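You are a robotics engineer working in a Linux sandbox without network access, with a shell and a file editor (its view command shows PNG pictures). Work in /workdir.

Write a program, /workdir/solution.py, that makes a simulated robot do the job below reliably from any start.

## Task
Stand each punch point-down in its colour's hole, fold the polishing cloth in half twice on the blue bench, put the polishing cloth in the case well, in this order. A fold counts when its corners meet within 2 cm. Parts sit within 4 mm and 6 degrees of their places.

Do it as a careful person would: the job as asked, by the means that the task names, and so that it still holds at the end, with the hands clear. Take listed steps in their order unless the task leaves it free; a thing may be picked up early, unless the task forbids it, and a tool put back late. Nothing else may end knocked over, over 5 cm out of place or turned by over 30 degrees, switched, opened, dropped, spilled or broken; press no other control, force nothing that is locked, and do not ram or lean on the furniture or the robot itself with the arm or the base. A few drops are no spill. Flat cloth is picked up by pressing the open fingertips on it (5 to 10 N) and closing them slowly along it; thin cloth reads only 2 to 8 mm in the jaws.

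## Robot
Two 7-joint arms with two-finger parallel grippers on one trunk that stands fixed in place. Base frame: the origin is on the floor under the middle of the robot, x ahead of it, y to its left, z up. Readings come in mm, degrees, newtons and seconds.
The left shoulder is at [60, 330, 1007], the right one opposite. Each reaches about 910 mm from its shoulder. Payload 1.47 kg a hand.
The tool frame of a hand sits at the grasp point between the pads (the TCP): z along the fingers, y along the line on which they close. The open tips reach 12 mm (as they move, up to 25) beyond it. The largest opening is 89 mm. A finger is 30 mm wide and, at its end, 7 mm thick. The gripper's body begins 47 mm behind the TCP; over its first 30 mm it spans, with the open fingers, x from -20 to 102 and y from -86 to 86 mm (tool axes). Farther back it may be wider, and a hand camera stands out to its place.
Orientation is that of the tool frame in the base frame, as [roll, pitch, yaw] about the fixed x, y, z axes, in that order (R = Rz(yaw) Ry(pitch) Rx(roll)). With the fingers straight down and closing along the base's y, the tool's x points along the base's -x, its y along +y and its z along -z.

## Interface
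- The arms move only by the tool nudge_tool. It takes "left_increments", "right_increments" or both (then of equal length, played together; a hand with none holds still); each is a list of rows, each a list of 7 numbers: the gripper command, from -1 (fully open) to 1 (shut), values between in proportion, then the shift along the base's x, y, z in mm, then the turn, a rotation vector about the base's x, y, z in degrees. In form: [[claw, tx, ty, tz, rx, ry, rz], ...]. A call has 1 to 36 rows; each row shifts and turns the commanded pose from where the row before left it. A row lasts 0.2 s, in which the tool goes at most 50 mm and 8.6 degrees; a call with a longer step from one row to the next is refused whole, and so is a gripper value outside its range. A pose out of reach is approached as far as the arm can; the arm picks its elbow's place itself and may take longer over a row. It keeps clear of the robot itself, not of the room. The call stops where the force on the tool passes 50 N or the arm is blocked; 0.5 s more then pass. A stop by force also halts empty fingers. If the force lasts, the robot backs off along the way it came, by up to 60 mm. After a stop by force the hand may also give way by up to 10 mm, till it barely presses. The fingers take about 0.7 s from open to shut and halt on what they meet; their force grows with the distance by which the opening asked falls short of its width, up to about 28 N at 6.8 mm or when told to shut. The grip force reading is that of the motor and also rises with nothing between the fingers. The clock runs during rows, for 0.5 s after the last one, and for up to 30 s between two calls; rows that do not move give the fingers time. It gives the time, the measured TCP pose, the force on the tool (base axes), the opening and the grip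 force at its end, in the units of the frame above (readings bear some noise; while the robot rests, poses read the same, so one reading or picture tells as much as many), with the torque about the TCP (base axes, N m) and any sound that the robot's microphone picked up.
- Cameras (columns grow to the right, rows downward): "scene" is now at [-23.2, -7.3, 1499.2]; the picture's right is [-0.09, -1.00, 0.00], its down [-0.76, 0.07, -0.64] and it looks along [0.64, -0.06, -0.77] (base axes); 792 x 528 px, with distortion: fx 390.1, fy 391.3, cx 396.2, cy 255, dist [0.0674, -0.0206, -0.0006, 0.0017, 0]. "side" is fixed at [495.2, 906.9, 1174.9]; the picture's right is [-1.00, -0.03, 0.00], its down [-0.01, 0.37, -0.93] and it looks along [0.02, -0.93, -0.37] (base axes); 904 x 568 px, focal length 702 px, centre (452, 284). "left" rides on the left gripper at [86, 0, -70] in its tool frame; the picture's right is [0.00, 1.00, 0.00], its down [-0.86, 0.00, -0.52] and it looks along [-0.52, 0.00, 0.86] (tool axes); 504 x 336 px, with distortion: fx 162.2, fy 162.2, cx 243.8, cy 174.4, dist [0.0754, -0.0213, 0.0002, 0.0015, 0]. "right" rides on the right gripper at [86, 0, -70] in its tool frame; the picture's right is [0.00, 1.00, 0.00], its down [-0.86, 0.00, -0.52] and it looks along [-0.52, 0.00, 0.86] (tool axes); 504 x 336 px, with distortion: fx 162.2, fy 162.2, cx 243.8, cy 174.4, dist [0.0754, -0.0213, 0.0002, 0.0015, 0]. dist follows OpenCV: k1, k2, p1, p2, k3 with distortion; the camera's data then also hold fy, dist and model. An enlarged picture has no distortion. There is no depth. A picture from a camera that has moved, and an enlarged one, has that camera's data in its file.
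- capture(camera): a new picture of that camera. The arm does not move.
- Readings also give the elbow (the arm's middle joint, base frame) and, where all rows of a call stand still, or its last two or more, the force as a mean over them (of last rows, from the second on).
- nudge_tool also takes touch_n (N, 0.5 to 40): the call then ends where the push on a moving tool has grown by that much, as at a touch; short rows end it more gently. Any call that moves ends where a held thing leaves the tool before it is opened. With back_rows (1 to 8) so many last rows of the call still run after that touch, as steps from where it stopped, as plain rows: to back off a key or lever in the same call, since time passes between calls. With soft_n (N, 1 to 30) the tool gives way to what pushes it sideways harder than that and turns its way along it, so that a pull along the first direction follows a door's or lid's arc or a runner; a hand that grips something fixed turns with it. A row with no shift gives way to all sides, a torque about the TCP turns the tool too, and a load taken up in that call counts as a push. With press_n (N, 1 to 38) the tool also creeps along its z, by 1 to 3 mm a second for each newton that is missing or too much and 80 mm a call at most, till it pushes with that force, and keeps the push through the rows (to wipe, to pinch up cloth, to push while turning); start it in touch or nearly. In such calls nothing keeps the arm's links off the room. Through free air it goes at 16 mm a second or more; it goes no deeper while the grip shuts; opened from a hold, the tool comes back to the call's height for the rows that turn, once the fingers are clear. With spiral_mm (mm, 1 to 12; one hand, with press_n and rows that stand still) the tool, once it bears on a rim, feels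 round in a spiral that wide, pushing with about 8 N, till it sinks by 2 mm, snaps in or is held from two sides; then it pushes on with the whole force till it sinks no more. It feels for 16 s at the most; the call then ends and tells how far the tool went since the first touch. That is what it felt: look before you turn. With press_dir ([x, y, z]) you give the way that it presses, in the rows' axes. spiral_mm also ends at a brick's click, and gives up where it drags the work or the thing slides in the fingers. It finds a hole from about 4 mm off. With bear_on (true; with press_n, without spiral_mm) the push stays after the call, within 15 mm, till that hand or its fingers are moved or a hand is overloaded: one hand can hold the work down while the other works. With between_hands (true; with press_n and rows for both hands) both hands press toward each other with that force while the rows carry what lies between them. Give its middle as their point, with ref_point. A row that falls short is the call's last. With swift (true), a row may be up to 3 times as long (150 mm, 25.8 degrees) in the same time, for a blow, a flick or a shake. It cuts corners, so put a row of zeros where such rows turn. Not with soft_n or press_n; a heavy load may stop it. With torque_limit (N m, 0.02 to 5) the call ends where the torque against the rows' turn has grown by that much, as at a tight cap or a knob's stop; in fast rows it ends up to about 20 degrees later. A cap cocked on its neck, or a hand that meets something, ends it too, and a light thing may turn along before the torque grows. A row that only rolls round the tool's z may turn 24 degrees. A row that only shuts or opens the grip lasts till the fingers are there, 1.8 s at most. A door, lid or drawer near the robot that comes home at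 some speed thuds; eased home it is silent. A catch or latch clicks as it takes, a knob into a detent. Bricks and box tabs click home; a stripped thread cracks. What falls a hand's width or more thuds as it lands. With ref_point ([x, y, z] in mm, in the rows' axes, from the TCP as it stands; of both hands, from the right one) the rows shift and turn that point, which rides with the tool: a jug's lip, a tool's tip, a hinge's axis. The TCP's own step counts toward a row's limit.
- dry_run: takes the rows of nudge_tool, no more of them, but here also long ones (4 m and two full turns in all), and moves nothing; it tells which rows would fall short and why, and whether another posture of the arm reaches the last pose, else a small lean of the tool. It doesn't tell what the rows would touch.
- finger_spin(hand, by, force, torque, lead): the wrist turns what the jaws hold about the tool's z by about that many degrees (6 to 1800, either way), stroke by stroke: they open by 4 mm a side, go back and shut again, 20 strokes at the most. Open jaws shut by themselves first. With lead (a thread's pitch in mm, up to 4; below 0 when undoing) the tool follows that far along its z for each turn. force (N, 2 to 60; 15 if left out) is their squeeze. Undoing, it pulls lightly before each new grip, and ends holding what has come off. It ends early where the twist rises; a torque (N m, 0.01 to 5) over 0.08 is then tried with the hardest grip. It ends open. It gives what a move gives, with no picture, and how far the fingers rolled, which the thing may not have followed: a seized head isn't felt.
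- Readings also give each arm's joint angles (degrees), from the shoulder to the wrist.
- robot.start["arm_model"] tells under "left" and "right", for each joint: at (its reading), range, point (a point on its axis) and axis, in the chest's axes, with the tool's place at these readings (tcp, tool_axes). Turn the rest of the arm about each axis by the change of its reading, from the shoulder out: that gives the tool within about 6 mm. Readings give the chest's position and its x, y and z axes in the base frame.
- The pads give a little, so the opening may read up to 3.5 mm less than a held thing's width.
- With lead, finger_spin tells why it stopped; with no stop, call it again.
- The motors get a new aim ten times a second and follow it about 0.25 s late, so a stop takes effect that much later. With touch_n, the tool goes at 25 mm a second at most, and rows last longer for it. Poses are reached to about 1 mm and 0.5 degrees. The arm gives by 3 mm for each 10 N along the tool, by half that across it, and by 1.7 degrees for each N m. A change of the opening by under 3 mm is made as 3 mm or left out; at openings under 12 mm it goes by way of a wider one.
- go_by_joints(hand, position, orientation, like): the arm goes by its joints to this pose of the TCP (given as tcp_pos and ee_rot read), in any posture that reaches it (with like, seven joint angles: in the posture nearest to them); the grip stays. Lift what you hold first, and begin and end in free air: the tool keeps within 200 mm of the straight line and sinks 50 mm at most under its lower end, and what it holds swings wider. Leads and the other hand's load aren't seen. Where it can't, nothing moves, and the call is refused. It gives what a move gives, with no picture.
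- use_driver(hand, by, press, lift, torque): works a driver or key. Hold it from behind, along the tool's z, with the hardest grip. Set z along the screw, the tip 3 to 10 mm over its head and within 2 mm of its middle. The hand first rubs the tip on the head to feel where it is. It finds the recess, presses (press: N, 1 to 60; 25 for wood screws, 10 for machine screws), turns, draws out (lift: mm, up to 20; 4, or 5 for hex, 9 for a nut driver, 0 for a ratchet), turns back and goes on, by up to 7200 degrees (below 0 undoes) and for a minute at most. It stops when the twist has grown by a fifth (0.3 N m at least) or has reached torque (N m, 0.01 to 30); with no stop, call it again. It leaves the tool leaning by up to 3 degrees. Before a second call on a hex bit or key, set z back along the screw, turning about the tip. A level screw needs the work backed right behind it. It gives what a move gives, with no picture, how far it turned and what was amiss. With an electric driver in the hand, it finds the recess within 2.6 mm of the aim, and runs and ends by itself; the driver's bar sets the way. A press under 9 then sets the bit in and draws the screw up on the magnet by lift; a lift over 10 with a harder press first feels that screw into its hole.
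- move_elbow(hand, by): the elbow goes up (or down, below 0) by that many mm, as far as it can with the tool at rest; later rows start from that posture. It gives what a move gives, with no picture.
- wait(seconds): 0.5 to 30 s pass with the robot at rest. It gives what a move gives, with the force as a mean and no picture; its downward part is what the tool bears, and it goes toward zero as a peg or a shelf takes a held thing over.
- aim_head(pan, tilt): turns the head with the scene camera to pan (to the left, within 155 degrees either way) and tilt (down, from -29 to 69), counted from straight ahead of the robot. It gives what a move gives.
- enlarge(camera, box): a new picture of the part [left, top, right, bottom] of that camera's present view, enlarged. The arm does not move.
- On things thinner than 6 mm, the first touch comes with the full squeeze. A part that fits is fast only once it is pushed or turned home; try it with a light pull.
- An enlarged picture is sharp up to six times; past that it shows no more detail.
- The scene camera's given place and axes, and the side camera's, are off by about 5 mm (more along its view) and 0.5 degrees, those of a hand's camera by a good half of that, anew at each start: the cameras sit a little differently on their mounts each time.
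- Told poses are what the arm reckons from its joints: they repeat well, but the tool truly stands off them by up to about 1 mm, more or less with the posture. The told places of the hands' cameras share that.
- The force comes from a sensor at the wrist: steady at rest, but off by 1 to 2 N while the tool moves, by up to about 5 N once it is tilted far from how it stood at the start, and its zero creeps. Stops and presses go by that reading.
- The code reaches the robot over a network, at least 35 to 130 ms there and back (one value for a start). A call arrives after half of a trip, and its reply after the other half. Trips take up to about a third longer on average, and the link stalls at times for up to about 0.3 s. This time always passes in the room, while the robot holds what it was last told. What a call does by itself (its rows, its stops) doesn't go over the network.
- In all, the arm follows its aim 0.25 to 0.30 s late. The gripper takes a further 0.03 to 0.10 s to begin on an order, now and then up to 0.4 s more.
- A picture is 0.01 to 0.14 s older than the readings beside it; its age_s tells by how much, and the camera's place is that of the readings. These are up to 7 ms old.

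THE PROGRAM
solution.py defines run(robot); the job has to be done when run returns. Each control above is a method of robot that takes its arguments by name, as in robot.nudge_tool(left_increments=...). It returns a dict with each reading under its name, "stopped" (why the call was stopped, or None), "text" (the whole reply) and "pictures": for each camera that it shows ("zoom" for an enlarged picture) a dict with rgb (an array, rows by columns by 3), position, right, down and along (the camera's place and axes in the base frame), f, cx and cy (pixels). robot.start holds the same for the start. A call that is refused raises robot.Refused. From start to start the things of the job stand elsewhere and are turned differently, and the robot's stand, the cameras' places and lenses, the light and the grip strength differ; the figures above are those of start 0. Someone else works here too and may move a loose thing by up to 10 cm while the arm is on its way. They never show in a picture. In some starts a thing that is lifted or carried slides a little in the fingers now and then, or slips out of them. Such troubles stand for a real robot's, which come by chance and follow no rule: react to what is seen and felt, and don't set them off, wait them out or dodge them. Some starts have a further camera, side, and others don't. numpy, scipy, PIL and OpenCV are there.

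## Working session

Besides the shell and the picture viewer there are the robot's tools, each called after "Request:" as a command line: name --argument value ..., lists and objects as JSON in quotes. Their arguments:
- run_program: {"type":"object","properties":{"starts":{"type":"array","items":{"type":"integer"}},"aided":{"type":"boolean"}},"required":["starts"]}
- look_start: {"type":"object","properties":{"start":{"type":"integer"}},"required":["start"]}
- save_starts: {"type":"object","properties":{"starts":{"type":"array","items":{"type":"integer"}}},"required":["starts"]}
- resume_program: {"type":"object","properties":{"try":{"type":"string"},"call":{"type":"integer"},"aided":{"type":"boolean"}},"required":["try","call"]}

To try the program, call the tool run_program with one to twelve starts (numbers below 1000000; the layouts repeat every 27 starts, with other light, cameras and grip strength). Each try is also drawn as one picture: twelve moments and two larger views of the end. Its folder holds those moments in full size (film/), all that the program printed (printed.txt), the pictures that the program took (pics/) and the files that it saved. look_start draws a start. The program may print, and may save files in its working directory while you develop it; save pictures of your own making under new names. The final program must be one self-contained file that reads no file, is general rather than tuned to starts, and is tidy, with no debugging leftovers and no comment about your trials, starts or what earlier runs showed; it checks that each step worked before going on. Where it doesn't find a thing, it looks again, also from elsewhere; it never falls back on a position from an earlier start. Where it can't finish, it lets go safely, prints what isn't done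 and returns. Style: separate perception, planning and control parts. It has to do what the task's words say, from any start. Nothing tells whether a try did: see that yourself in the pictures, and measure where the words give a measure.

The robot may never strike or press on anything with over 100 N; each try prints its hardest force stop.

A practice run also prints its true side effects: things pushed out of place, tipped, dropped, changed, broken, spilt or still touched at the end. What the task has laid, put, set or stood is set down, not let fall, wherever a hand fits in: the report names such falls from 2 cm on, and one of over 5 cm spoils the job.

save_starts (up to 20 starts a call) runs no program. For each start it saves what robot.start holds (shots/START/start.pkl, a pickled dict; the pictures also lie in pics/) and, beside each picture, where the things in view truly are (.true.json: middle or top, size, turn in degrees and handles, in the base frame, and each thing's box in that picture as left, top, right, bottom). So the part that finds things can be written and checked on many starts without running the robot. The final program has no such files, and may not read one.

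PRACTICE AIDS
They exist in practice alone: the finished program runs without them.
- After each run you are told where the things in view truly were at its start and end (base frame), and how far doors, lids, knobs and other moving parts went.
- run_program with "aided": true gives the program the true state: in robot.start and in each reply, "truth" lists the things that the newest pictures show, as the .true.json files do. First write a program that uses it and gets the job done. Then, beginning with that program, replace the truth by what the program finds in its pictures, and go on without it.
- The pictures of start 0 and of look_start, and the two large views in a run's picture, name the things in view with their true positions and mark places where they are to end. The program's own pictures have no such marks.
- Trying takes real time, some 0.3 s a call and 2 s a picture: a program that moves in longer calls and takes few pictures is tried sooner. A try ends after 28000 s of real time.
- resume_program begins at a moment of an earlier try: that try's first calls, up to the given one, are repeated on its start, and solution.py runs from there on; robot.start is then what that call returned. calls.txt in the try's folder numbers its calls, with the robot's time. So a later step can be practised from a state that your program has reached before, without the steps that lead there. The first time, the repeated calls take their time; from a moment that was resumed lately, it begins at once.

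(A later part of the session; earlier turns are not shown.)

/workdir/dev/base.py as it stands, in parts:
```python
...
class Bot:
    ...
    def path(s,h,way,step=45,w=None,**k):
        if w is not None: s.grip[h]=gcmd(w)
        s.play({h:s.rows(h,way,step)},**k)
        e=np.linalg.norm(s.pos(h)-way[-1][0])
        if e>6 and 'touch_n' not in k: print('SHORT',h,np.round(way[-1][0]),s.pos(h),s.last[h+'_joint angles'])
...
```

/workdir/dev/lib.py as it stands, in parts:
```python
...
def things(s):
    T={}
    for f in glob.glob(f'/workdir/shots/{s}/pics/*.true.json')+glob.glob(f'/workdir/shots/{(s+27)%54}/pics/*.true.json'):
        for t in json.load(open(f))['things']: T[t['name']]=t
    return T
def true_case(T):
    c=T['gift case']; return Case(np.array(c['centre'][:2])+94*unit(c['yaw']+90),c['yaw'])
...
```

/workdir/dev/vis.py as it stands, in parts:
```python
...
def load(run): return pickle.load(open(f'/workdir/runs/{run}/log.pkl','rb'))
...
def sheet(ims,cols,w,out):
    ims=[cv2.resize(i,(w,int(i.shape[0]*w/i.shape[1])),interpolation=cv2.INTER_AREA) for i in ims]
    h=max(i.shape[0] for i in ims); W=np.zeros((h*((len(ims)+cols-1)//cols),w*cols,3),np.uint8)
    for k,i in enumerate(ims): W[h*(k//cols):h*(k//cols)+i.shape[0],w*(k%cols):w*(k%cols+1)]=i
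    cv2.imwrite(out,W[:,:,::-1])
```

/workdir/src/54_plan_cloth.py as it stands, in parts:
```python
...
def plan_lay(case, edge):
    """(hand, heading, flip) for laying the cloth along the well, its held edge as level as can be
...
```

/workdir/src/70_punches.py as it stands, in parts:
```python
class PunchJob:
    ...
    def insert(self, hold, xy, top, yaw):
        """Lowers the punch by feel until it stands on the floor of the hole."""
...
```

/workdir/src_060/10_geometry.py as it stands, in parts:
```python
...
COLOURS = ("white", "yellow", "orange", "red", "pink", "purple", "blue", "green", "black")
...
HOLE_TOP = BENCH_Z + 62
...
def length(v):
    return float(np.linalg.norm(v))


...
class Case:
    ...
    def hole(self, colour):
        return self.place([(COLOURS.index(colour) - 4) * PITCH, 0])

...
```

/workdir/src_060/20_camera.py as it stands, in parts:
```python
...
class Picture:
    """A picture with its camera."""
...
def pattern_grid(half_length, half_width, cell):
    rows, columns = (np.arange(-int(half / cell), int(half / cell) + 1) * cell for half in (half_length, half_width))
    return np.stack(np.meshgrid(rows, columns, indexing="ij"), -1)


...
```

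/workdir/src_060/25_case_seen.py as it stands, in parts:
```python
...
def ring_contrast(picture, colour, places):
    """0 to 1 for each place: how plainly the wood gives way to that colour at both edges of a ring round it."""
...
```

```bash
cd /workdir; cat src/72_handling.py src/74_cloth.py src/90_run.py; cat dev/head.py dev/ch.py dev/f3.py dev/s1.py; nproc
```

```text
PIN_FORCE = 25.0            # enough to hold cloth that catches on the bench's edge


class Handling:
    """The ways in which the hands take hold of cloth."""

    def __init__(self, rig):
        self.rig = rig

    def press(self, poses, force, opening):
        """Sets the fingertips down on the cloth."""
        rig = self.rig
        rig.opening.update(dict.fromkeys(poses, opening))
        rig.move({hand: [with_tips_at(pose, opening, height) for height in (70, 16, 5)]
                  for hand, pose in poses.items()})
        rig.jaws(poses, *[opening] * 3, press_n=force, press_dir=DOWN)

    def lift(self, hands, by=70.0):
        ways = {hand: [self.rig.raised(hand, by)] for hand in hands}
        for _ in range(3):
            if not self.rig.move(ways):
                break

    def drag(self, hand, way, force):
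        """Takes the pressing fingertips along the way; tells whether they came to its end."""
        rig, opening = self.rig, self.rig.opening[hand]
        level = min(tip_height(rig.pose(hand), opening), 10)
        way = [with_tips_at(pose, opening, level) for pose in way]
        rig.go(hand, *way, step=32, press_n=force, press_dir=DOWN)
        return rig.arrived(hand, way[-1], 25)

    def slide(self, hand, way):
        """Moves the cloth under two fingertips from the first pose through the others."""
        self.press({hand: way[0]}, 5.5, SHOVE_OPENING)
        self.drag(hand, way[1:], 5.5)
        self.lift([hand])

    def hang(self, off, back):
        """Pins a corner and takes it along both ways. The pin is not lifted while the cloth hangs from it."""
        self.press({LEFT: off[0]}, PIN_FORCE, 0)
        self.drag(LEFT, off[1:], PIN_FORCE)
        for _ in range(3):
            if self.drag(LEFT, [pose for pose in back if pose.p[0] > self.rig.pose(LEFT).p[0]] or back[-1:], PIN_FORCE):
                break
        self.lift([LEFT])

    def dab(self, xy, yaw):
        """Presses a crease flat under two fingertips."""
        self.press({LEFT: pitched(LEFT, xy, 0, nearest(yaw, azimuth(LEFT, xy), 180))}, 18, SHOVE_OPENING)
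        self.lift([LEFT], 30)

    def iron(self, way):
        """Wipes a corner flat."""
        rig = self.rig
        rig.go(LEFT, *way[:3], opening=0, step=20)
        rig.jaws([LEFT], 0, 0, 0, press_n=6, press_dir=DOWN)
        self.drag(LEFT, way[3:], 6)
        self.lift([LEFT], 45)

    def holds(self, hand):
        return 1.0 < self.rig.width(hand) < 25

    def squeeze(self, hands):
        """Shuts the jaws anew where they have not taken a firm hold."""
        for hand in hands:
            if self.rig.squeeze(hand) < 15:
                self.rig.jaws([hand], self.rig.width(hand) + 5, 0)
        note(" hold", *[(self.rig.width(hand), self.rig.squeeze(hand)) for hand in hands])
        return all(map(self.holds, hands))

    def gather(self, poses):
        """Gathers flat cloth between the pressing fingertips."""
        rig = self.rig
        openings = np.linspace(PINCH_OPENING, RIDGE_WIDTH, 10)
        swung = np.maximum(np.diff(tip_reach(openings)), 0)
        rig.play({hand: [[opening, *(pose.R @ [0.4 * (-1) ** i, 0, -out]), 0, 0, 0]
                         for i, (opening, out) in enumerate(zip(openings[1:], swung))]
                  for hand, pose in poses.items()}, press_n=6, press_dir=DOWN)
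        rig.play({hand: [[opening, 0, 0, up, 0, 0, 0] for opening, up in ((RIDGE_WIDTH, 2.5), (0, 0.5), (0, 0.5))]
                  for hand in poses})
        return self.squeeze(poses)

    def pinch(self, poses):
        """Pinches up cloth that lies flat on the bench."""
        self.press(poses, 6, PINCH_OPENING)
        return self.gather(poses)

    def pinch_by_feel(self, hand, pose):
        """Pinches up cloth whose height is not known."""
        self.rig.go(hand, with_tips_at(pose, PINCH_OPENING, 0), touch_n=5)
        self.rig.jaws([hand], *[PINCH_OPENING] * 3, press_n=6, press_dir=DOWN)
        return self.gather({hand: pose})

    def scoop(self, hand, way):
        """Takes cloth that juts over the bench's edge by its faces."""
        rig = self.rig
        rig.go(hand, *[pose for _, pose in way[:3]], opening=way[0][0], step=35)
        if not rig.arrived(hand, way[2][1], 5):
            return False
        poses = [rig.pose(hand)] + [pose for _, pose in way[3:]]
        rows = [[opening, *(to.p - at.p), 0, 0, 0] for (opening, _), at, to in zip(way[3:], poses, poses[1:])]
        rig.play({hand: rows[:-1] + [[0, *rows[-1][1:]], [0, *rig.STILL]]})
        return self.squeeze([hand])

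    def release(self, hands, opening=50.0):
        """Opens the jaws, the lower finger no nearer to the ground than it is, and draws them back."""
        rig = self.rig
        rise = {hand: rig.pose(hand).R[:, 1] * np.clip(3 * rig.pose(hand).R[2, 1], -1, 1) for hand in hands}
        rig.play({hand: [[share * opening, *(opening / 4 * rise[hand]), 0, 0, 0] for share in (0.5, 1)] for hand in hands})
        rig.move({hand: [backed(rig.pose(hand), 35)] for hand in hands})
        self.lift(hands, 45)


class ClothJob:
    """Spreads the cloth out, folds it twice and lays it in the well."""

    MOST_STEPS = 24

    def __init__(self, rig, bench):
        self.rig, self.bench, self.hands = rig, bench, Handling(rig)
        self.folds = 0          # how many folds have been made, if the outline bears them out
        self.crease = None      # the way that the first crease faces
        self.hung = False       # whether the last step was a hanging
        self.begun = False

    def do(self):
        """Takes the step that the cloth's present shape calls for, until it lies in the well."""
        bench, self.begun = self.bench, True
        bench.locate_case(LEFT)
        bench.locate_cloth()
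        for _ in range(self.MOST_STEPS):
            if self.folds == 2 and is_folded(bench.cloth, 2):
                if self.is_stowed(self.stow()):
                    return
            elif self.folds and is_folded(bench.cloth, 1):
                self.fold_again()
            elif is_flat(bench.cloth):
                self.fold_once()
            else:
                self.hang()
        raise Failed("the cloth is not folded and in the well")

    def shove(self, goal, by=0.0, radius=250.0):
        """Slides the cloth as a whole, so that its middle comes to the goal."""
        bench = self.bench
        way = plan_shove(bench.cloth.centre, np.asarray(goal, float), by, case_points(bench.case))
        if way is None:
            raise Failed("the cloth lies where no hand can get at it")
        self.hands.slide(LEFT, way)
        if self.crease is not None:
            self.crease += by
        return bench.locate_cloth(goal, radius)

    def hang(self):
        """Hangs the cloth off the bench by a corner and draws it back up."""
        bench, cloth = self.bench, self.bench.cloth
        corner, lane = choose_corner(cloth, self.hung), plan_lane(bench.case, bench.edge)
        outward = bearing(corner.point - cloth.centre)
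        behind = ((cloth.centre - cloth.points) @ unit(outward)).max()
        goal = np.array([bench.edge + behind - 25, lane])
        expected = goal + [length(corner.point - cloth.centre), 0]
        corner = min(self.shove(goal, -outward).corners, key=lambda k: k.doubt + 0.5 * length(k.point - expected))
        note("corner", corner.point, corner.inward, corner.doubt)
        self.hands.hang(*plan_hang(corner, bench.edge, lane))
        self.folds, self.crease, self.hung = min(self.folds, 1), None, True
        bench.locate_cloth([bench.edge, lane] + DRAWN_TO)

    def iron(self):
        """Wipes the corners of the flat cloth, since one that curls would be folded over."""
        bench, cloth = self.bench, self.bench.cloth
        outwards = cloth.box(FOLD_ANGLE).angle + np.array([225, 135, 45, -45])
        ways = [iron_way(cloth.extreme(outward), outward) for outward in outwards]
        for way in ways:
            if room(LEFT, way, 0, case_points(bench.case)) > 10 and bench.travel(LEFT, way[0], 0):
                self.hands.iron(way)
        bench.locate_cloth(cloth.centre)

    def fold_once(self):
        """Both hands lift the cloth by its middle line and lay the hanging halves down together."""
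        rig, bench, hands = self.rig, self.bench, self.hands
        self.iron()
        centre, angle, span = middle_line(bench.cloth, bench.cloth.box(FOLD_ANGLE).angle)
        ways = plan_tent(centre, angle, span, case_points(bench.case), 6)
        if ways is None:
            return self.shove([bench.edge, plan_lane(bench.case, bench.edge)] + DRAWN_TO, FOLD_ANGLE - angle)
        note("tent", centre, angle, np.array([lean_of(pose.R) for pose in ways[RIGHT]]))
        self.hung = False
        hover = {hand: with_tips_at(way[0], PINCH_OPENING, 70) for hand, way in ways.items()}
        rig.rest(LEFT, aloft(LEFT, hover[LEFT], 60))
        if all(bench.travel(hand, hover[hand], PINCH_OPENING) for hand in (RIGHT, LEFT)):
            if hands.pinch({hand: way[0] for hand, way in ways.items()}):
                rig.move({hand: way[1:] for hand, way in ways.items()}, step=25)
            hands.release(ways)
        rig.go(LEFT, aloft(LEFT, rig.pose(LEFT), 60))
        bench.park(RIGHT)
        self.folds, self.crease = 1, bench.locate_cloth(centre).box(angle).angle

    def offer(self, lane):
        """Squares the folded cloth up to the bench's edge, with its near side jutting over it."""
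        box = self.bench.cloth.box()
        goal = [self.bench.edge - GRIP_GAP - GRIP_DEPTH + box.size[0] / 2, lane]
        return self.shove(goal, -box.angle, box.size.max() / 2 + 60).box()

    def fold_again(self):
        """The left hand takes one end of the strip at the bench's edge and turns it over like a page."""
        rig, bench, hands = self.rig, self.bench, self.hands
        self.hung = False
        strip = self.shove([bench.edge + 170, EDGE_LANE[LEFT]], -bench.cloth.lengthwise().angle).box()
        if self.crease is not None:
            outward = nearest(strip.angle + 90, self.crease, 180)
            for along in (85, -85):
                hands.dab(strip.centre + along * unit(strip.angle) + (strip.size[1] / 2 - 12) * unit(outward), outward)
            strip = bench.locate_cloth(strip.centre, 200).box()
        whole = sum(far_side(bench.cloth, strip.centre, strip.angle + end) for end in (0, 180))
        strip = self.offer(EDGE_LANE[LEFT])
        grip, heading = grip_spot(strip, bench.edge), strip.angle
        ahead = far_side(bench.cloth, grip, heading)
        held = whole - ahead
        if hands.scoop(LEFT, scoop_way(LEFT, grip, heading, 4)):
            rig.go(LEFT, *page_turn(grip, heading, ahead - held)[:3], step=25)
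            end = grip + (ahead - 30) * unit(heading)
            seen = find_cloth(rig.look(LEFT, circle(end, 100, BENCH_Z)), end, 90, bench.case)
            drawn = 0 if seen is None else np.clip(far_side(seen, grip, heading) - ahead, -5, 30)
            note(" page", whole, held, float(drawn))
            rig.go(LEFT, *page_turn(grip, heading, ahead + drawn - held)[3:], step=25)
        hands.release([LEFT], 60)
        self.folds = 2
        square = bench.locate_cloth(strip.centre + [70, 0], 160).box()
        hands.dab(square.centre - (square.size[0] / 2 - 12) * unit(square.angle), square.angle)
        bench.locate_cloth(square.centre, 130)

    def stow(self):
        """Takes the square by its last crease and lays it in the well; returns the hand that did."""
        rig, bench, hands = self.rig, self.bench, self.hands
        bench.locate_case(LEFT)
        hand, *manner = plan_lay(bench.case, bench.edge)
        note("lay", hand, manner)
        if hand == RIGHT:
            self.offer(bench.case.left_end + 130)
        square = self.offer(EDGE_LANE[hand])
        grip = grip_spot(square, bench.edge)
        bench.give_way(hand)
        approach = scoop_way(hand, grip, square.angle, 8)
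        if bench.travel(hand, approach[0][1]) and hands.scoop(hand, approach):
            way = lay_way(hand, bench.case, *manner)
            rig.go(hand, *lift_way(hand, grip, square.angle, 290), way[0], step=30)
            if hands.holds(hand) and bench.travel(hand, way[0]):
                rig.go(hand, way[1], step=35)
                rig.go(hand, *way[2:], step=18)
            if not rig.arrived(hand, way[-1]):
                self.let_go()
        hands.release([hand])
        return hand

    def is_stowed(self, hand):
        """Whether the cloth lies folded in the well. If not, it is brought back to the bench and found there."""
        bench = self.bench
        for attempt in range(4):
            cloth = bench.view_well(hand)
            note("cloth well", bench.case.well, cloth and (cloth.centre.round(), float(bench.case.beyond_well(cloth.points).max())))
            if cloth is None:
                break
            if attempt == 0 and is_folded(cloth, 2) and bench.case.beyond_well(cloth.points).max() < 4:
                return True
            self.fetch(cloth)
        bench.give_way(LEFT)
        bench.locate_cloth()
        return False

    def fetch(self, cloth):
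        """Lifts the cloth out of the case."""
        rig, bench = self.rig, self.bench
        plan = plan_fetch(cloth, bench.case)
        if plan is None:
            raise Failed("the cloth lies badly in the case, where no hand can get at it")
        hand, pose = plan
        bench.give_way(hand)
        if bench.travel(hand, with_tips_at(pose, PINCH_OPENING, 80), PINCH_OPENING) and self.hands.pinch_by_feel(hand, pose):
            rig.go(hand, aloft(hand, pose, 200), step=30)
            self.let_go()
        self.hands.release([hand])

    def let_go(self):
        """Lowers cloth that hangs from a hand onto the open bench."""
        rig, bench = self.rig, self.bench
        spot = np.array([bench.edge + DRAWN_TO[0], bench.case.left_end + 170])
        for hand in (LEFT, RIGHT):
            if rig.opening[hand] == 0 and self.hands.holds(hand):
                R = pointing_down(azimuth(hand, spot))
                rig.go(hand, aloft(hand, rig.pose(hand), 150), *[leaning(hand, spot, height, R) for height in (335, 25)], step=35)
                self.hands.release([hand])


def run(robot):
    rig = Rig(robot)
    bench = Bench(rig)
    punches, cloth = PunchJob(rig, bench), ClothJob(rig, bench)
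    stowed = False
    try:
        bench.survey()
        punches.do()
        bench.park(RIGHT)
        cloth.do()
        stowed = True
    except (Failed, robot.Refused) as trouble:
        print("Trouble:", trouble)
        with suppress(robot.Refused):
            (cloth if cloth.begun else punches).let_go()
    for hand in (LEFT, RIGHT):
        with suppress(robot.Refused):
            bench.park(hand)
    undone = [f"the {colour} punch is not in its hole" for colour in COLOURS if colour not in bench.placed]
    undone += [] if stowed else ["the cloth does not lie folded in the well"]
    print("Not done: " + "; ".join(undone) if undone else "Done.")


# ---- DEV ----
import pickle, time, sys, re, traceback
VERBOSE=False; SHOW=None
class Spy:
    def __init__(s, robot):
        s.r=robot; s.Refused=robot.Refused; s.log=[]; s.t0=time.time(); s.tag=''; s.truth={}; s.n=0; s.calls=[]
        s.start=robot.start if 'left_tcp_pos' in robot.start else robot.wait(seconds=0.5); s.last=s.start; s.note(robot.start)
    def note(s,r):
        for t in r.get('truth') or []: s.truth[t['name']]=t
    def __getattr__(s,name):
        def call(**k):
            r=getattr(s.r,name)(**k); s.note(r); s.n+=1
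            if 'left_tcp_pos' in r:
                s.last=r; s.calls.append(dict(n=s.n,name=name,k=k,who=[f.name for f in traceback.extract_stack()][-7:-1],r={a:b for a,b in r.items() if a not in('pictures','arm_model')}))
                if SHOW: s.show(SHOW,name+' '+str(r['stopped'] or '')[:60])
                if r['stopped'] and 'touch_n' not in k and 'held thing' not in r['stopped']: print('STOPPED',s.n,r['time_s'],r['stopped'][:150])
            if name in('capture','enlarge'):
                f=sys._getframe(1); names=[]
                while f: names.append(f.f_code.co_name); f=f.f_back
                who=next((n for n in names if n not in('capture','look','call','<listcomp>','<lambda>','look_from_above','view_cloth','locate_cloth','shove','_picture')),'')
                s.log.append(dict(tag=(s.tag or who),n=s.n,cam=k['camera'],pic=list(r['pictures'].values())[0],truth=r.get('truth'),state={a:b for a,b in s.last.items() if a not in('pictures','truth','text','arm_model')}))
            return r
        return call
    def show(s,h,tag=''):
        L=s.last; print(tag,'#%d'%s.n,L['time_s'],h[0],L[h+'_tcp_pos'],'F',L[h+'_contact_force'],'w',L[h+'_gripper_width'],L[h+'_finger_force'])
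    def save(s): pickle.dump(s.log,open('log.pkl','wb')); pickle.dump(s.calls,open('calls.pkl','wb'))
def true_case(T):
    c=T['gift case']; return Case(np.array(c['centre'][:2])+94*unit(c['yaw']+90),c['yaw'])
def true_punches(T): return {c:np.array(T[c+' grip punch']['centre'][:2]) for c in COLOURS if c+' grip punch' in T}
def run(robot):
    global S
    S=Spy(robot)
    try: trial(S)
    except Failed as e: print('FAILED',e)
    finally: S.save(); print('sim',S.last['time_s'],'real %.0f'%(time.time()-S.t0),'calls',S.n)
def note(*a):
    out=[]; t=S.truth.get('polishing cloth')
    if a[0].startswith('cloth') and t:
        K=np.array(t['own_corners']); D=sorted(round(length(K[i]-K[j])) for i in range(4) for j in range(i))
        a=a+('| open %.2f top %d'%(t['lies_open'],t['top_z']-740),'d',D if D[0]<30 else [D[0],D[-2],D[-1]], ' '.join('%d,%d,%d'%(k[0],k[1],k[2]-740) for k in K) if D[-1]<60 else [int(k[2]-740) for k in K] if t['lies_open']>.9 or D[0]<30 else '', t['centre'] if 'well' in a[0] else '')
    for x in a:
        if a[0] in (" hover"," insert"," done"," over") and not VERBOSE and not any(v is None for v in a) or a[0] in COLOURS and not VERBOSE: return
        if a[0] in ('lies',' upright') and isinstance(x,str) and x+' grip punch' in S.truth: t=S.truth[x+' grip punch']; out.append('[true %s tilt %s]'%(t['centre'],t['tilt']))
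        if isinstance(x,str) and x in COLOURS and x+' grip punch' in S.truth and a[0]==' over':
            t=S.truth[x+' grip punch']; out.append('true foot %s tilt %s'%(t['foot_top_z'][0],t['tilt']))
        elif isinstance(x,np.ndarray): out.append(str(x.round(1).tolist()))
        elif isinstance(x,float): out.append('%.1f'%x)
        elif isinstance(x,tuple): out.append(re.sub(r'np.float64\((-?\d+\.\d)\d*\)|(\.\d)\d+',r'\1\2',str(x)))
        else: out.append(str(x))
    print('#%d %.0f'%(S.n,S.last['time_s']),*out)
def peek(h):
    L=S.last; S.tag='peek'; p=np.array(L[h+'_tcp_pos']); w=Picture(S.r.start['pictures']['scene']) if 'pictures' in S.r.start and 'scene' in S.r.start['pictures'] else Picture(S.capture(camera='scene')['pictures']['scene'])
    S.enlarge(camera='scene',box=[int(e) for e in w.frame(np.r_[circle(p,90,p[2]),circle(p,170 if p[2]>900 else 90,740)])]); S.tag=''

def known_bench(S,rig):
    S.capture(camera='scene'); S.capture(camera='left'); S.capture(camera='right'); T=S.truth; b=Bench(rig); b.case=true_case(T); k=T.get('tempering block'); P=true_punches(T)
    b.edge=T['blue bench']['top'][0]-423 if 'top' in T['blue bench'] else T['blue bench']['centre'][0]-423
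    b.placed=[c for c in P if length(P[c]-b.case.hole(c))<5]
    if k: mid=np.array(k['centre'][:2]); b.rack=Rack(mid,k['yaw'],{c:P[c] for c in P if length(P[c]-mid)<130})
    for h in SHOULDER: rig.opening[h]=0 if rig.squeeze(h)>10 else rig.width(h)
    return b
def truth_cloth(S,tag,rig=None,h=LEFT):
    if rig is not None:
        S.tag=tag; c=np.array(S.truth['polishing cloth']['centre'],float) if 'polishing cloth' in S.truth else np.array([550,350,740.])
        h=tip_of(rig.pose(h)); rig.look('scene',np.r_[circle(c,170,BENCH_Z),circle(h,120,h[2])]); S.tag=''
    t=S.truth.get('polishing cloth')
    if not t: return
    K=np.array(t['own_corners']); d=lambda i,j:round(length(K[i]-K[j]))
    print('#%d %.0f'%(S.n,S.last['time_s']),tag,' '.join('%d,%d,%d'%(k[0],k[1],k[2]-740) for k in K),'open',t['lies_open'],'top',t['top_z']-740,'d',[d(0,1),d(1,2),d(2,3),d(3,0),d(0,2),d(1,3)])
def setup(S,calib=True):
    rig=Rig(S); b=Bench(rig); rig.rest(RIGHT,PARK[RIGHT]); b.locate_case(LEFT)
    if calib: b.calibrate(LEFT)
    b.locate_edge(); T=S.truth
    if 'gift case' in T: note('case err',b.case.middle-true_case(T).middle,'edge',b.edge,T['blue bench']['top'][0]-b.edge)
    return rig,b,Handling(rig)
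def see(S,b,c,tag,r=250):
    S.tag=tag; o=b.locate_cloth(c,r); S.tag=''; truth_cloth(S,tag); K=np.array(S.truth['polishing cloth']['own_corners'])[:,:2] if 'polishing cloth' in S.truth else np.zeros((1,2))
    print('    area %.3f'%(o.area/CLOTH_SIDE**2),'box',o.box().size.round(),'corners',' '.join('%d@%.0f:%.0f'%(np.argmin(np.linalg.norm(K-k.point,axis=1)),np.linalg.norm(K-k.point,axis=1).min(),k.doubt) for k in o.corners))
    return o
def trial(S):
    rig=Rig(S); b=Bench(rig); rig.rest(RIGHT,PARK[RIGHT]); b.locate_case(LEFT); b.calibrate(LEFT)
    ClothJob(rig,b).do()

def corners_rel(tag,hand,rig,heading,cam='scene'):
    S.tag=tag; tip=tip_of(rig.pose(hand)); c=np.array(S.truth['polishing cloth']['centre'],float)
    if cam=='side' and not HAS_SIDE: cam='scene'
    rig.look(cam,np.r_[circle(tip,130,tip[2]+20),circle(tip,130,max(740,tip[2]-140))]); S.tag=''
    t=S.truth['polishing cloth']; K=np.array(t['own_corners'],float); D=max(length(a-b) for a in K for b in K)
    A=np.array([unit(heading),unit(heading+90)]); Q=(K[:,:2]-tip[:2])@A.T
    print('#%d %-8s tipz %d w %.1f gap %d |'%(S.n,tag,tip[2]-740,rig.width(hand),D),' '.join('(%d,%d,%d)'%(q[0],q[1],k[2]-740) for q,k in zip(Q,K)),'top',t['top_z']-740)
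def trial(S):
    global HAS_SIDE
    rig=Rig(S); bench=b=known_bench(S,rig); hands=Handling(rig); job=ClothJob(rig,b); job.folds=2
    try: rig.capture('side'); HAS_SIDE=True
    except S.Refused: HAS_SIDE=False
    b.locate_cloth(S.truth['polishing cloth']['centre'][:2],130)
    hand,*manner=plan_lay(b.case,b.edge); print(hand,manner)
    if hand==RIGHT: job.offer(b.case.left_end+130)
    square=job.offer(EDGE_LANE[hand]); grip=grip_spot(square,b.edge); b.give_way(hand)
    approach=scoop_way(hand,grip,square.angle,8); b.travel(hand,approach[0][1])
    corners_rel('before',hand,rig,square.angle,'side')
    hands.scoop(hand,approach); corners_rel('scooped',hand,rig,square.angle,'side')
    way=lay_way(hand,b.case,*manner); h=b.case.angle+manner[0]
    rig.go(hand,*lift_way(hand,grip,square.angle,290),step=30); corners_rel('lifted',hand,rig,square.angle,'side')
    b.travel(hand,way[0]); corners_rel('over',hand,rig,h)
    for i,p in enumerate(way[1:]):
        rig.go(hand,p,step=18 if i else 35); corners_rel('st%d'%(i+1),hand,rig,h)
    hands.release([hand]); corners_rel('let go',hand,rig,h)
    print(job.is_stowed(hand))
2
```

```bash
cd /workdir; cat dev/lib.py; cat dev/ed.py; python - <<'E'
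import sys; sys.path.insert(0,'dev')
from lib import *
for n in range(27):
    T=things(n); c=true_case(T); e=T['blue bench']['top'][0]-423
    print(n,round(e),c.middle.round(),round(c.angle),plan_lay(c,e),'rack',np.round(T['tempering block']['centre'][:2]),round(T['tempering block']['yaw']))
E
for r in runs/064*; do echo $r; grep -n "rack\|holes" $r/printed.txt | head; done
```

```text
import glob,json,pickle
_src=''.join(open(f).read() for f in sorted(glob.glob('/workdir/src/*.py')))
exec(compile(_src,'SRC','exec'))
def things(s):
    T={}
    for f in glob.glob(f'/workdir/shots/{s}/pics/*.true.json')+glob.glob(f'/workdir/shots/{(s+27)%54}/pics/*.true.json'):
        for t in json.load(open(f))['things']: T[t['name']]=t
    return T
def true_case(T):
    c=T['gift case']; return Case(np.array(c['centre'][:2])+94*unit(c['yaw']+90),c['yaw'])
def true_punches(T): return {c:np.array(T[c+' grip punch']['centre'][:2]) for c in COLOURS if c+' grip punch' in T}
import re
class F:
    def __init__(s,n):
        import glob; s.p=glob.glob(f'/workdir/src/{n}*.py')[0]; s.t=open(s.p).read()
    def __enter__(s): return s
    def __exit__(s,*a):
        if a[0] is None: open(s.p,'w').write(s.t)
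    def sub(s,a,b):
        assert a in s.t,(s.p,a); s.t=s.t.replace(a,b)
    def get(s,name):
        m=re.search(r'^def %s\(.*?(?=^def |^class |^[A-Z#]|\Z)'%name,s.t,re.S|re.M) or re.search(r'^    def %s\(.*?(?=^    def |^\S|\Z)'%name,s.t,re.S|re.M)
        return m.group(0)
    def put(s,name,new):
        old=s.get(name); tail=old[len(old.rstrip('\n')):]; s.t=s.t.replace(old,new.strip('\n')+tail if new else '')
    def after(s,name,new):
        old=s.get(name); gap='\n\n' if old.startswith(' ') else '\n\n\n'; body=old.rstrip('\n'); s.t=s.t.replace(old,body+gap+new.strip('\n')+old[len(body):])
runs/064_start108
5:#33 53 rack [671.1, -234.4] -5.2 9
10:#150 237 holes 7 {'white': array([561.91921017, 166.00022587]), 'orange': array([504.13222647, 188.46496524])}
16:#206 392 rack [671.6, -234.5] -5.4 0
18:#210 397 holes 8 {}
19:#212 399 rack [671.1, -235.1] -5.7 0
21:#216 404 holes 9 {}
23:#220 408 holes 9 {}
runs/064_start117
5:#33 52 rack [597.5, -388.2] -9.3 9
6:#124 204 rack [596.6, -387.8] -9.6 2
8:#152 248 holes 9 {}
runs/064_start119
5:#33 51 rack [505.8, -323.1] 12.1 9
11:#61 103 rack [505.8, -323.6] 11.9 8
13:#163 267 holes 8 {}
14:#165 273 rack [505.8, -324.3] 11.5 0
16:#171 284 holes 8 {}
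30:#203 343 holes 9 {}
runs/064_start121
5:#33 54 rack [598.6, -332.6] -15.4 9
6:#86 129 rack [598.4, -332.3] -15.2 5
8:#150 225 holes 9 {}
runs/064_start122
5:#33 54 rack [600.1, -404.8] -22.3 9
7:#147 240 holes 9 {}
runs/064_start133
5:#33 51 rack [597.5, -401.1] 2.1 9
6:#100 145 rack [597.3, -401.0] 1.9 4
8:#152 219 holes 9 {}Traceback (most recent call last):
  File "<stdin>", line 5, in <module>
KeyError: 'tempering block'
```

```bash
cd /workdir; python - <<'E'
import sys; sys.path.insert(0,'dev')
from lib import *
for n in range(27):
    T=things(n); c=true_case(T); e=T['blue bench']['top'][0]-423
    k=T.get('tempering block')
    print(n,round(e),c.middle.round(),round(c.angle),plan_lay(c,e),'rack',k and (np.round(k['centre'][:2]),round(k['yaw'])))
E
python - <<'E'
import pickle
for r,n in (('117',124),('121',86),('133',100),('119',61)):
    C=pickle.load(open(f'/workdir/runs/064_start{r}/calls.pkl','rb'))
    print(r)
    for c in C:
        if n-8<=c['n']<n: print(' ',c['n'],c['who'][-4:],c['r']['right_tcp_pos'],c['r']['right_gripper_width'],(c['r']['stopped'] or '')[:70])
E
```

```text
0 332 [618. 143.] -21 ('left', 0, 180) rack None
1 332 [ 703. -158.] -178 ('left', 180, 0) rack (array([ 503., -372.]), -6)
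2 332 [552.  21.] 60 ('right', 0, 180) rack (array([ 553., -312.]), 0)
3 382 [549. -49.] 76 ('left', 180, 0) rack None
4 332 [ 694. -138.] 172 ('left', 180, 0) rack None
5 382 [765. -74.] -103 ('right', 180, 0) rack None
6 332 [674.  -9.] 170 ('left', 180, 0) rack None
7 332 [610.  47.] 66 ('right', 0, 180) rack (array([ 548., -252.]), 10)
8 432 [592. -83.] 92 ('right', 0, 180) rack (array([ 707., -385.]), 10)
9 382 [ 617. -114.] 104 ('right', 0, 180) rack None
10 332 [685. -24.] 33 ('right', 0, 180) rack None
11 232 [713.  44.] -19 ('left', 0, 180) rack (array([ 507., -325.]), 11)
12 382 [605.  56.] 85 ('left', 180, 0) rack None
13 332 [ 661. -106.] -153 ('left', 180, 0) rack None
14 282 [693. -26.] -47 ('left', 0, 180) rack (array([ 600., -405.]), -22)
15 332 [581. -91.] 172 ('left', 180, 0) rack None
16 382 [ 715. -141.] -169 ('left', 180, 0) rack None
17 332 [675. -62.] 45 ('right', 0, 180) rack (array([ 588., -389.]), -2)
18 332 [632. -32.] 162 ('left', 180, 0) rack None
19 282 [558. 176.] 8 ('left', 0, 180) rack (array([ 477., -225.]), 7)
20 332 [680.   5.] 179 ('left', 180, 0) rack None
21 332 [548. -87.] 134 ('left', 180, 0) rack None
22 332 [ 594. -151.] 169 ('left', 180, 0) rack None
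23 332 [590.   1.] 48 ('right', 0, 180) rack None
24 332 [648. -29.] -24 ('left', 0, 180) rack None
25 332 [ 691. -200.] 171 ('right', 180, 0) rack None
26 332 [715. -91.] -125 ('right', 180, 0) rack None
117
  116 ['place', 'go', 'move', 'play'] [633.5, -174.5, 915.5] 18.8 
  118 ['travel', 'go', 'move', 'play'] [506.0, -373.6, 902.1] 30.0 
  120 ['pick', 'go', 'move', 'play'] [504.7, -372.1, 853.1] 30.0 
  121 ['transfer', 'pick', 'jaws', 'play'] [504.7, -372.1, 853.2] 12.0 
  122 ['pick', 'go', 'move', 'play'] [505.3, -372.8, 925.1] 0.0 stopped in row 3 (right hand): the held thing left the tool; the comma
  123 ['travel', 'go', 'move', 'play'] [607.2, -324.6, 1014.9] 88.8 
121
  78 ['insert', 'go', 'move', 'play'] [635.2, -120.1, 868.6] 11.5 
  79 ['transfer', 'place', 'jaws', 'play'] [635.1, -120.0, 868.5] 18.9 
  80 ['place', 'go', 'move', 'play'] [633.7, -120.0, 924.8] 18.9 
  82 ['travel', 'go', 'move', 'play'] [718.4, -366.9, 917.4] 30.1 
  84 ['pick', 'go', 'move', 'play'] [717.9, -363.9, 861.7] 30.1 
  85 ['travel', 'go', 'move', 'play'] [615.5, -270.8, 1015.5] 88.8 
133
  92 ['place', 'go', 'move', 'play'] [690.9, -198.7, 923.1] 18.6 
  94 ['travel', 'go', 'move', 'play'] [565.5, -401.7, 910.3] 30.0 
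  96 ['pick', 'go', 'move', 'play'] [564.7, -402.8, 861.7] 30.0 
  97 ['transfer', 'pick', 'jaws', 'play'] [564.3, -402.6, 861.6] 11.8 
  98 ['pick', 'go', 'move', 'play'] [563.8, -402.3, 932.4] 0.0 stopped in row 3 (right hand): the held thing left the tool; the comma
  99 ['travel', 'go', 'move', 'play'] [595.1, -337.5, 1015.2] 88.9 
119
  53 ['place', 'go', 'move', 'play'] [820.8, 2.0, 936.0] 18.8 
  55 ['travel', 'go', 'move', 'play'] [557.2, -310.5, 925.7] 29.9 
  57 ['pick', 'go', 'move', 'play'] [558.8, -312.7, 875.7] 29.9 
  58 ['transfer', 'pick', 'jaws', 'play'] [558.8, -312.9, 875.7] 11.6 
  59 ['pick', 'go', 'move', 'play'] [557.6, -313.8, 948.1] 0.0 stopped in row 3 (right hand): the held thing left the tool; the comma
  60 ['travel', 'go', 'move', 'play'] [492.0, -260.7, 1015.7] 88.7 
```

```bash
cd /workdir; cat dev/vis.py; ls runs | tail -80 | tr '\n' ' '; python - <<'E'
import sys,glob,pickle; sys.path.insert(0,'/workdir/dev')
from collections import Counter
for r in sorted(glob.glob('/workdir/runs/0[3-6]*')):
    try: L=pickle.load(open(r+'/log.pkl','rb'))
    except Exception as e: continue
    c=Counter(l['tag'] for l in L)
    if c['place']: print(r[-14:],c['place'],c['check_holes'],sum(1 for l in L if l.get('truth')))
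E
```

```text
import sys,pickle,numpy as np,cv2
sys.path.insert(0,'/workdir/dev')
from base import project
def load(run): return pickle.load(open(f'/workdir/runs/{run}/log.pkl','rb'))
def cloth_of(e):
    t=[t for t in (e['truth'] or []) if t['name']=='polishing cloth']; return t[0] if t else None
def marked(e,label=''):
    im=np.ascontiguousarray(e['pic']['rgb']).copy(); t=cloth_of(e)
    if t and 'own_corners' in t:
        for i,(u,v) in enumerate(project(e['pic'],np.array(t['own_corners']))):
            if abs(u)<5000 and abs(v)<5000:
                cv2.circle(im,(int(u),int(v)),4,(255,0,0),1); cv2.putText(im,str(i),(int(u)+5,int(v)),0,0.5,(255,0,0),1)
        label+=' %.2f'%t['lies_open']
    cv2.putText(im,label+' '+e['tag'],(3,14),0,0.5,(255,255,255),1); return im
def sheet(ims,cols,w,out):
    ims=[cv2.resize(i,(w,int(i.shape[0]*w/i.shape[1])),interpolation=cv2.INTER_AREA) for i in ims]
    h=max(i.shape[0] for i in ims); W=np.zeros((h*((len(ims)+cols-1)//cols),w*cols,3),np.uint8)
    for k,i in enumerate(ims): W[h*(k//cols):h*(k//cols)+i.shape[0],w*(k%cols):w*(k%cols+1)]=i
    cv2.imwrite(out,W[:,:,::-1])
015_start7 016_start16 017_start16 018_start16 019_start16 020_start16 021_start16 022_start0 022_start20 022_start5 023_start11 023_start47 023_start5 024_start16 025_start16 026_start11 026_start7 026_start8 027_start0 027_start11 027_start8 028_start11 029_start10 030_start10 030_start11 030_start20 031_start10 031_start11 031_start20 032_start10 033_start10 034_start10 035_start10 036_start10 037_start10 038_start10 039_start10 040_start0 040_start12 040_start8 041_start12 042_start12 043_start8 044_start0 045_start8 046_start0 046_start11 046_start8 047_start0 048_start11 049_start11 050_start0 051_start8 052_start8 053_start8 054_start54 054_start60 054_start62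 055_start55 055_start57 055_start64 056_start56 056_start58 056_start63 057_start88 057_start93 057_start99 058_start88 059_start88 060_start88 061_start93 062_start93 063_start0 064_start108 064_start117 064_start119 064_start121 064_start122 064_start133 065_start8 ns/054_start60 9 0 49
ns/054_start62 10 0 76
ns/055_start55 3 0 47
ns/055_start57 3 0 47
ns/055_start64 3 0 43
ns/056_start56 5 8 130
ns/056_start58 9 10 139
ns/056_start63 9 9 117
ns/057_start88 11 5 94
ns/057_start93 9 1 63
ns/057_start99 9 1 68
ns/059_start88 1 0 5
s/064_start108 15 4 79
s/064_start117 9 1 95
s/064_start119 10 5 94
s/064_start121 9 1 132
s/064_start122 9 2 64
s/064_start133 9 1 82
```

```bash
cd /workdir; cat > dev/holes.py <<'E'
import sys,glob,pickle; sys.path.insert(0,'/workdir/dev')
from lib import *
import lib
from vis import sheet
D=[]
for r in sorted(glob.glob('/workdir/runs/0[3-6]*')):
    try: L=pickle.load(open(r+'/log.pkl','rb'))
    except Exception as e: continue
    T=things(int(r.split('start')[1])%27); c=true_case(T)
    for l in L:
        if l['tag']=='place':
            p=Picture(l['pic']); mid=p.position+p.axes[2]*((HOLE_TOP-p.position[2])/p.axes[2][2])
            # centre of picture
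            ray=np.r_[(p.size/2-p.centre)/p.focal,1]@p.axes; mid=p.position+ray*((HOLE_TOP-p.position[2])/ray[2])
            col=min(COLOURS,key=lambda k:length(c.hole(k)-mid[:2]))
            D.append((r[-12:],col,c.hole(col),l['pic']))
pickle.dump(D,open('/tmp/holes.pkl','wb'))
ims=[]
for r,col,near,pic in D:
    p=Picture(pic); places = near + pattern_grid(9, 9, 0.5).reshape(-1, 2); k=ring_contrast(p,col,places)
    if k.max()<0.62 or col=='black':
        print(r,col,'%.2f'%k.max(),(places[k.argmax()]-near).round(1))
        im=np.ascontiguousarray(pic['rgb']).copy(); cv2.putText(im,'%s %s %.2f'%(r[-8:],col,k.max()),(3,24),0,0.8,(255,255,0),2); ims.append(im)
print(len(D)); sheet(ims,5,300,'v/a.png')
E
python dev/holes.py
```

```text
/054_start60 black 0.65 [ 1.  -0.5]
/054_start62 black 0.65 [ 1. -3.]
/056_start56 black 0.63 [-2.  -3.5]
/056_start58 black 0.64 [-0.5  5. ]
/056_start63 black 0.62 [-3.5 -0.5]
/056_start63 green 0.56 [-1.5 -3.5]
/056_start63 blue 0.57 [-1.  -3.5]
/056_start63 purple 0.61 [-1.5 -4. ]
/057_start88 black 0.55 [3.5 1. ]
/057_start88 pink 0.62 [ 1.5 -1. ]
/057_start93 black 0.56 [4.  0.5]
/057_start99 black 0.65 [ 1.  -1.5]
064_start108 black 0.46 [0.5 2.5]
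064_start108 black 0.48 [0.5 3. ]
064_start117 black 0.60 [2.5 4. ]
064_start117 green 0.60 [-1.5  3. ]
064_start117 blue 0.62 [-1.  3.]
064_start119 black 0.39 [2.  2.5]
064_start119 black 0.33 [0. 7.]
064_start119 green 0.52 [3.5 2. ]
064_start121 black 0.60 [-2.  0.]
064_start122 black 0.56 [-1.5 -3. ]
064_start133 black 0.59 [-4.5  3.5]
142
```

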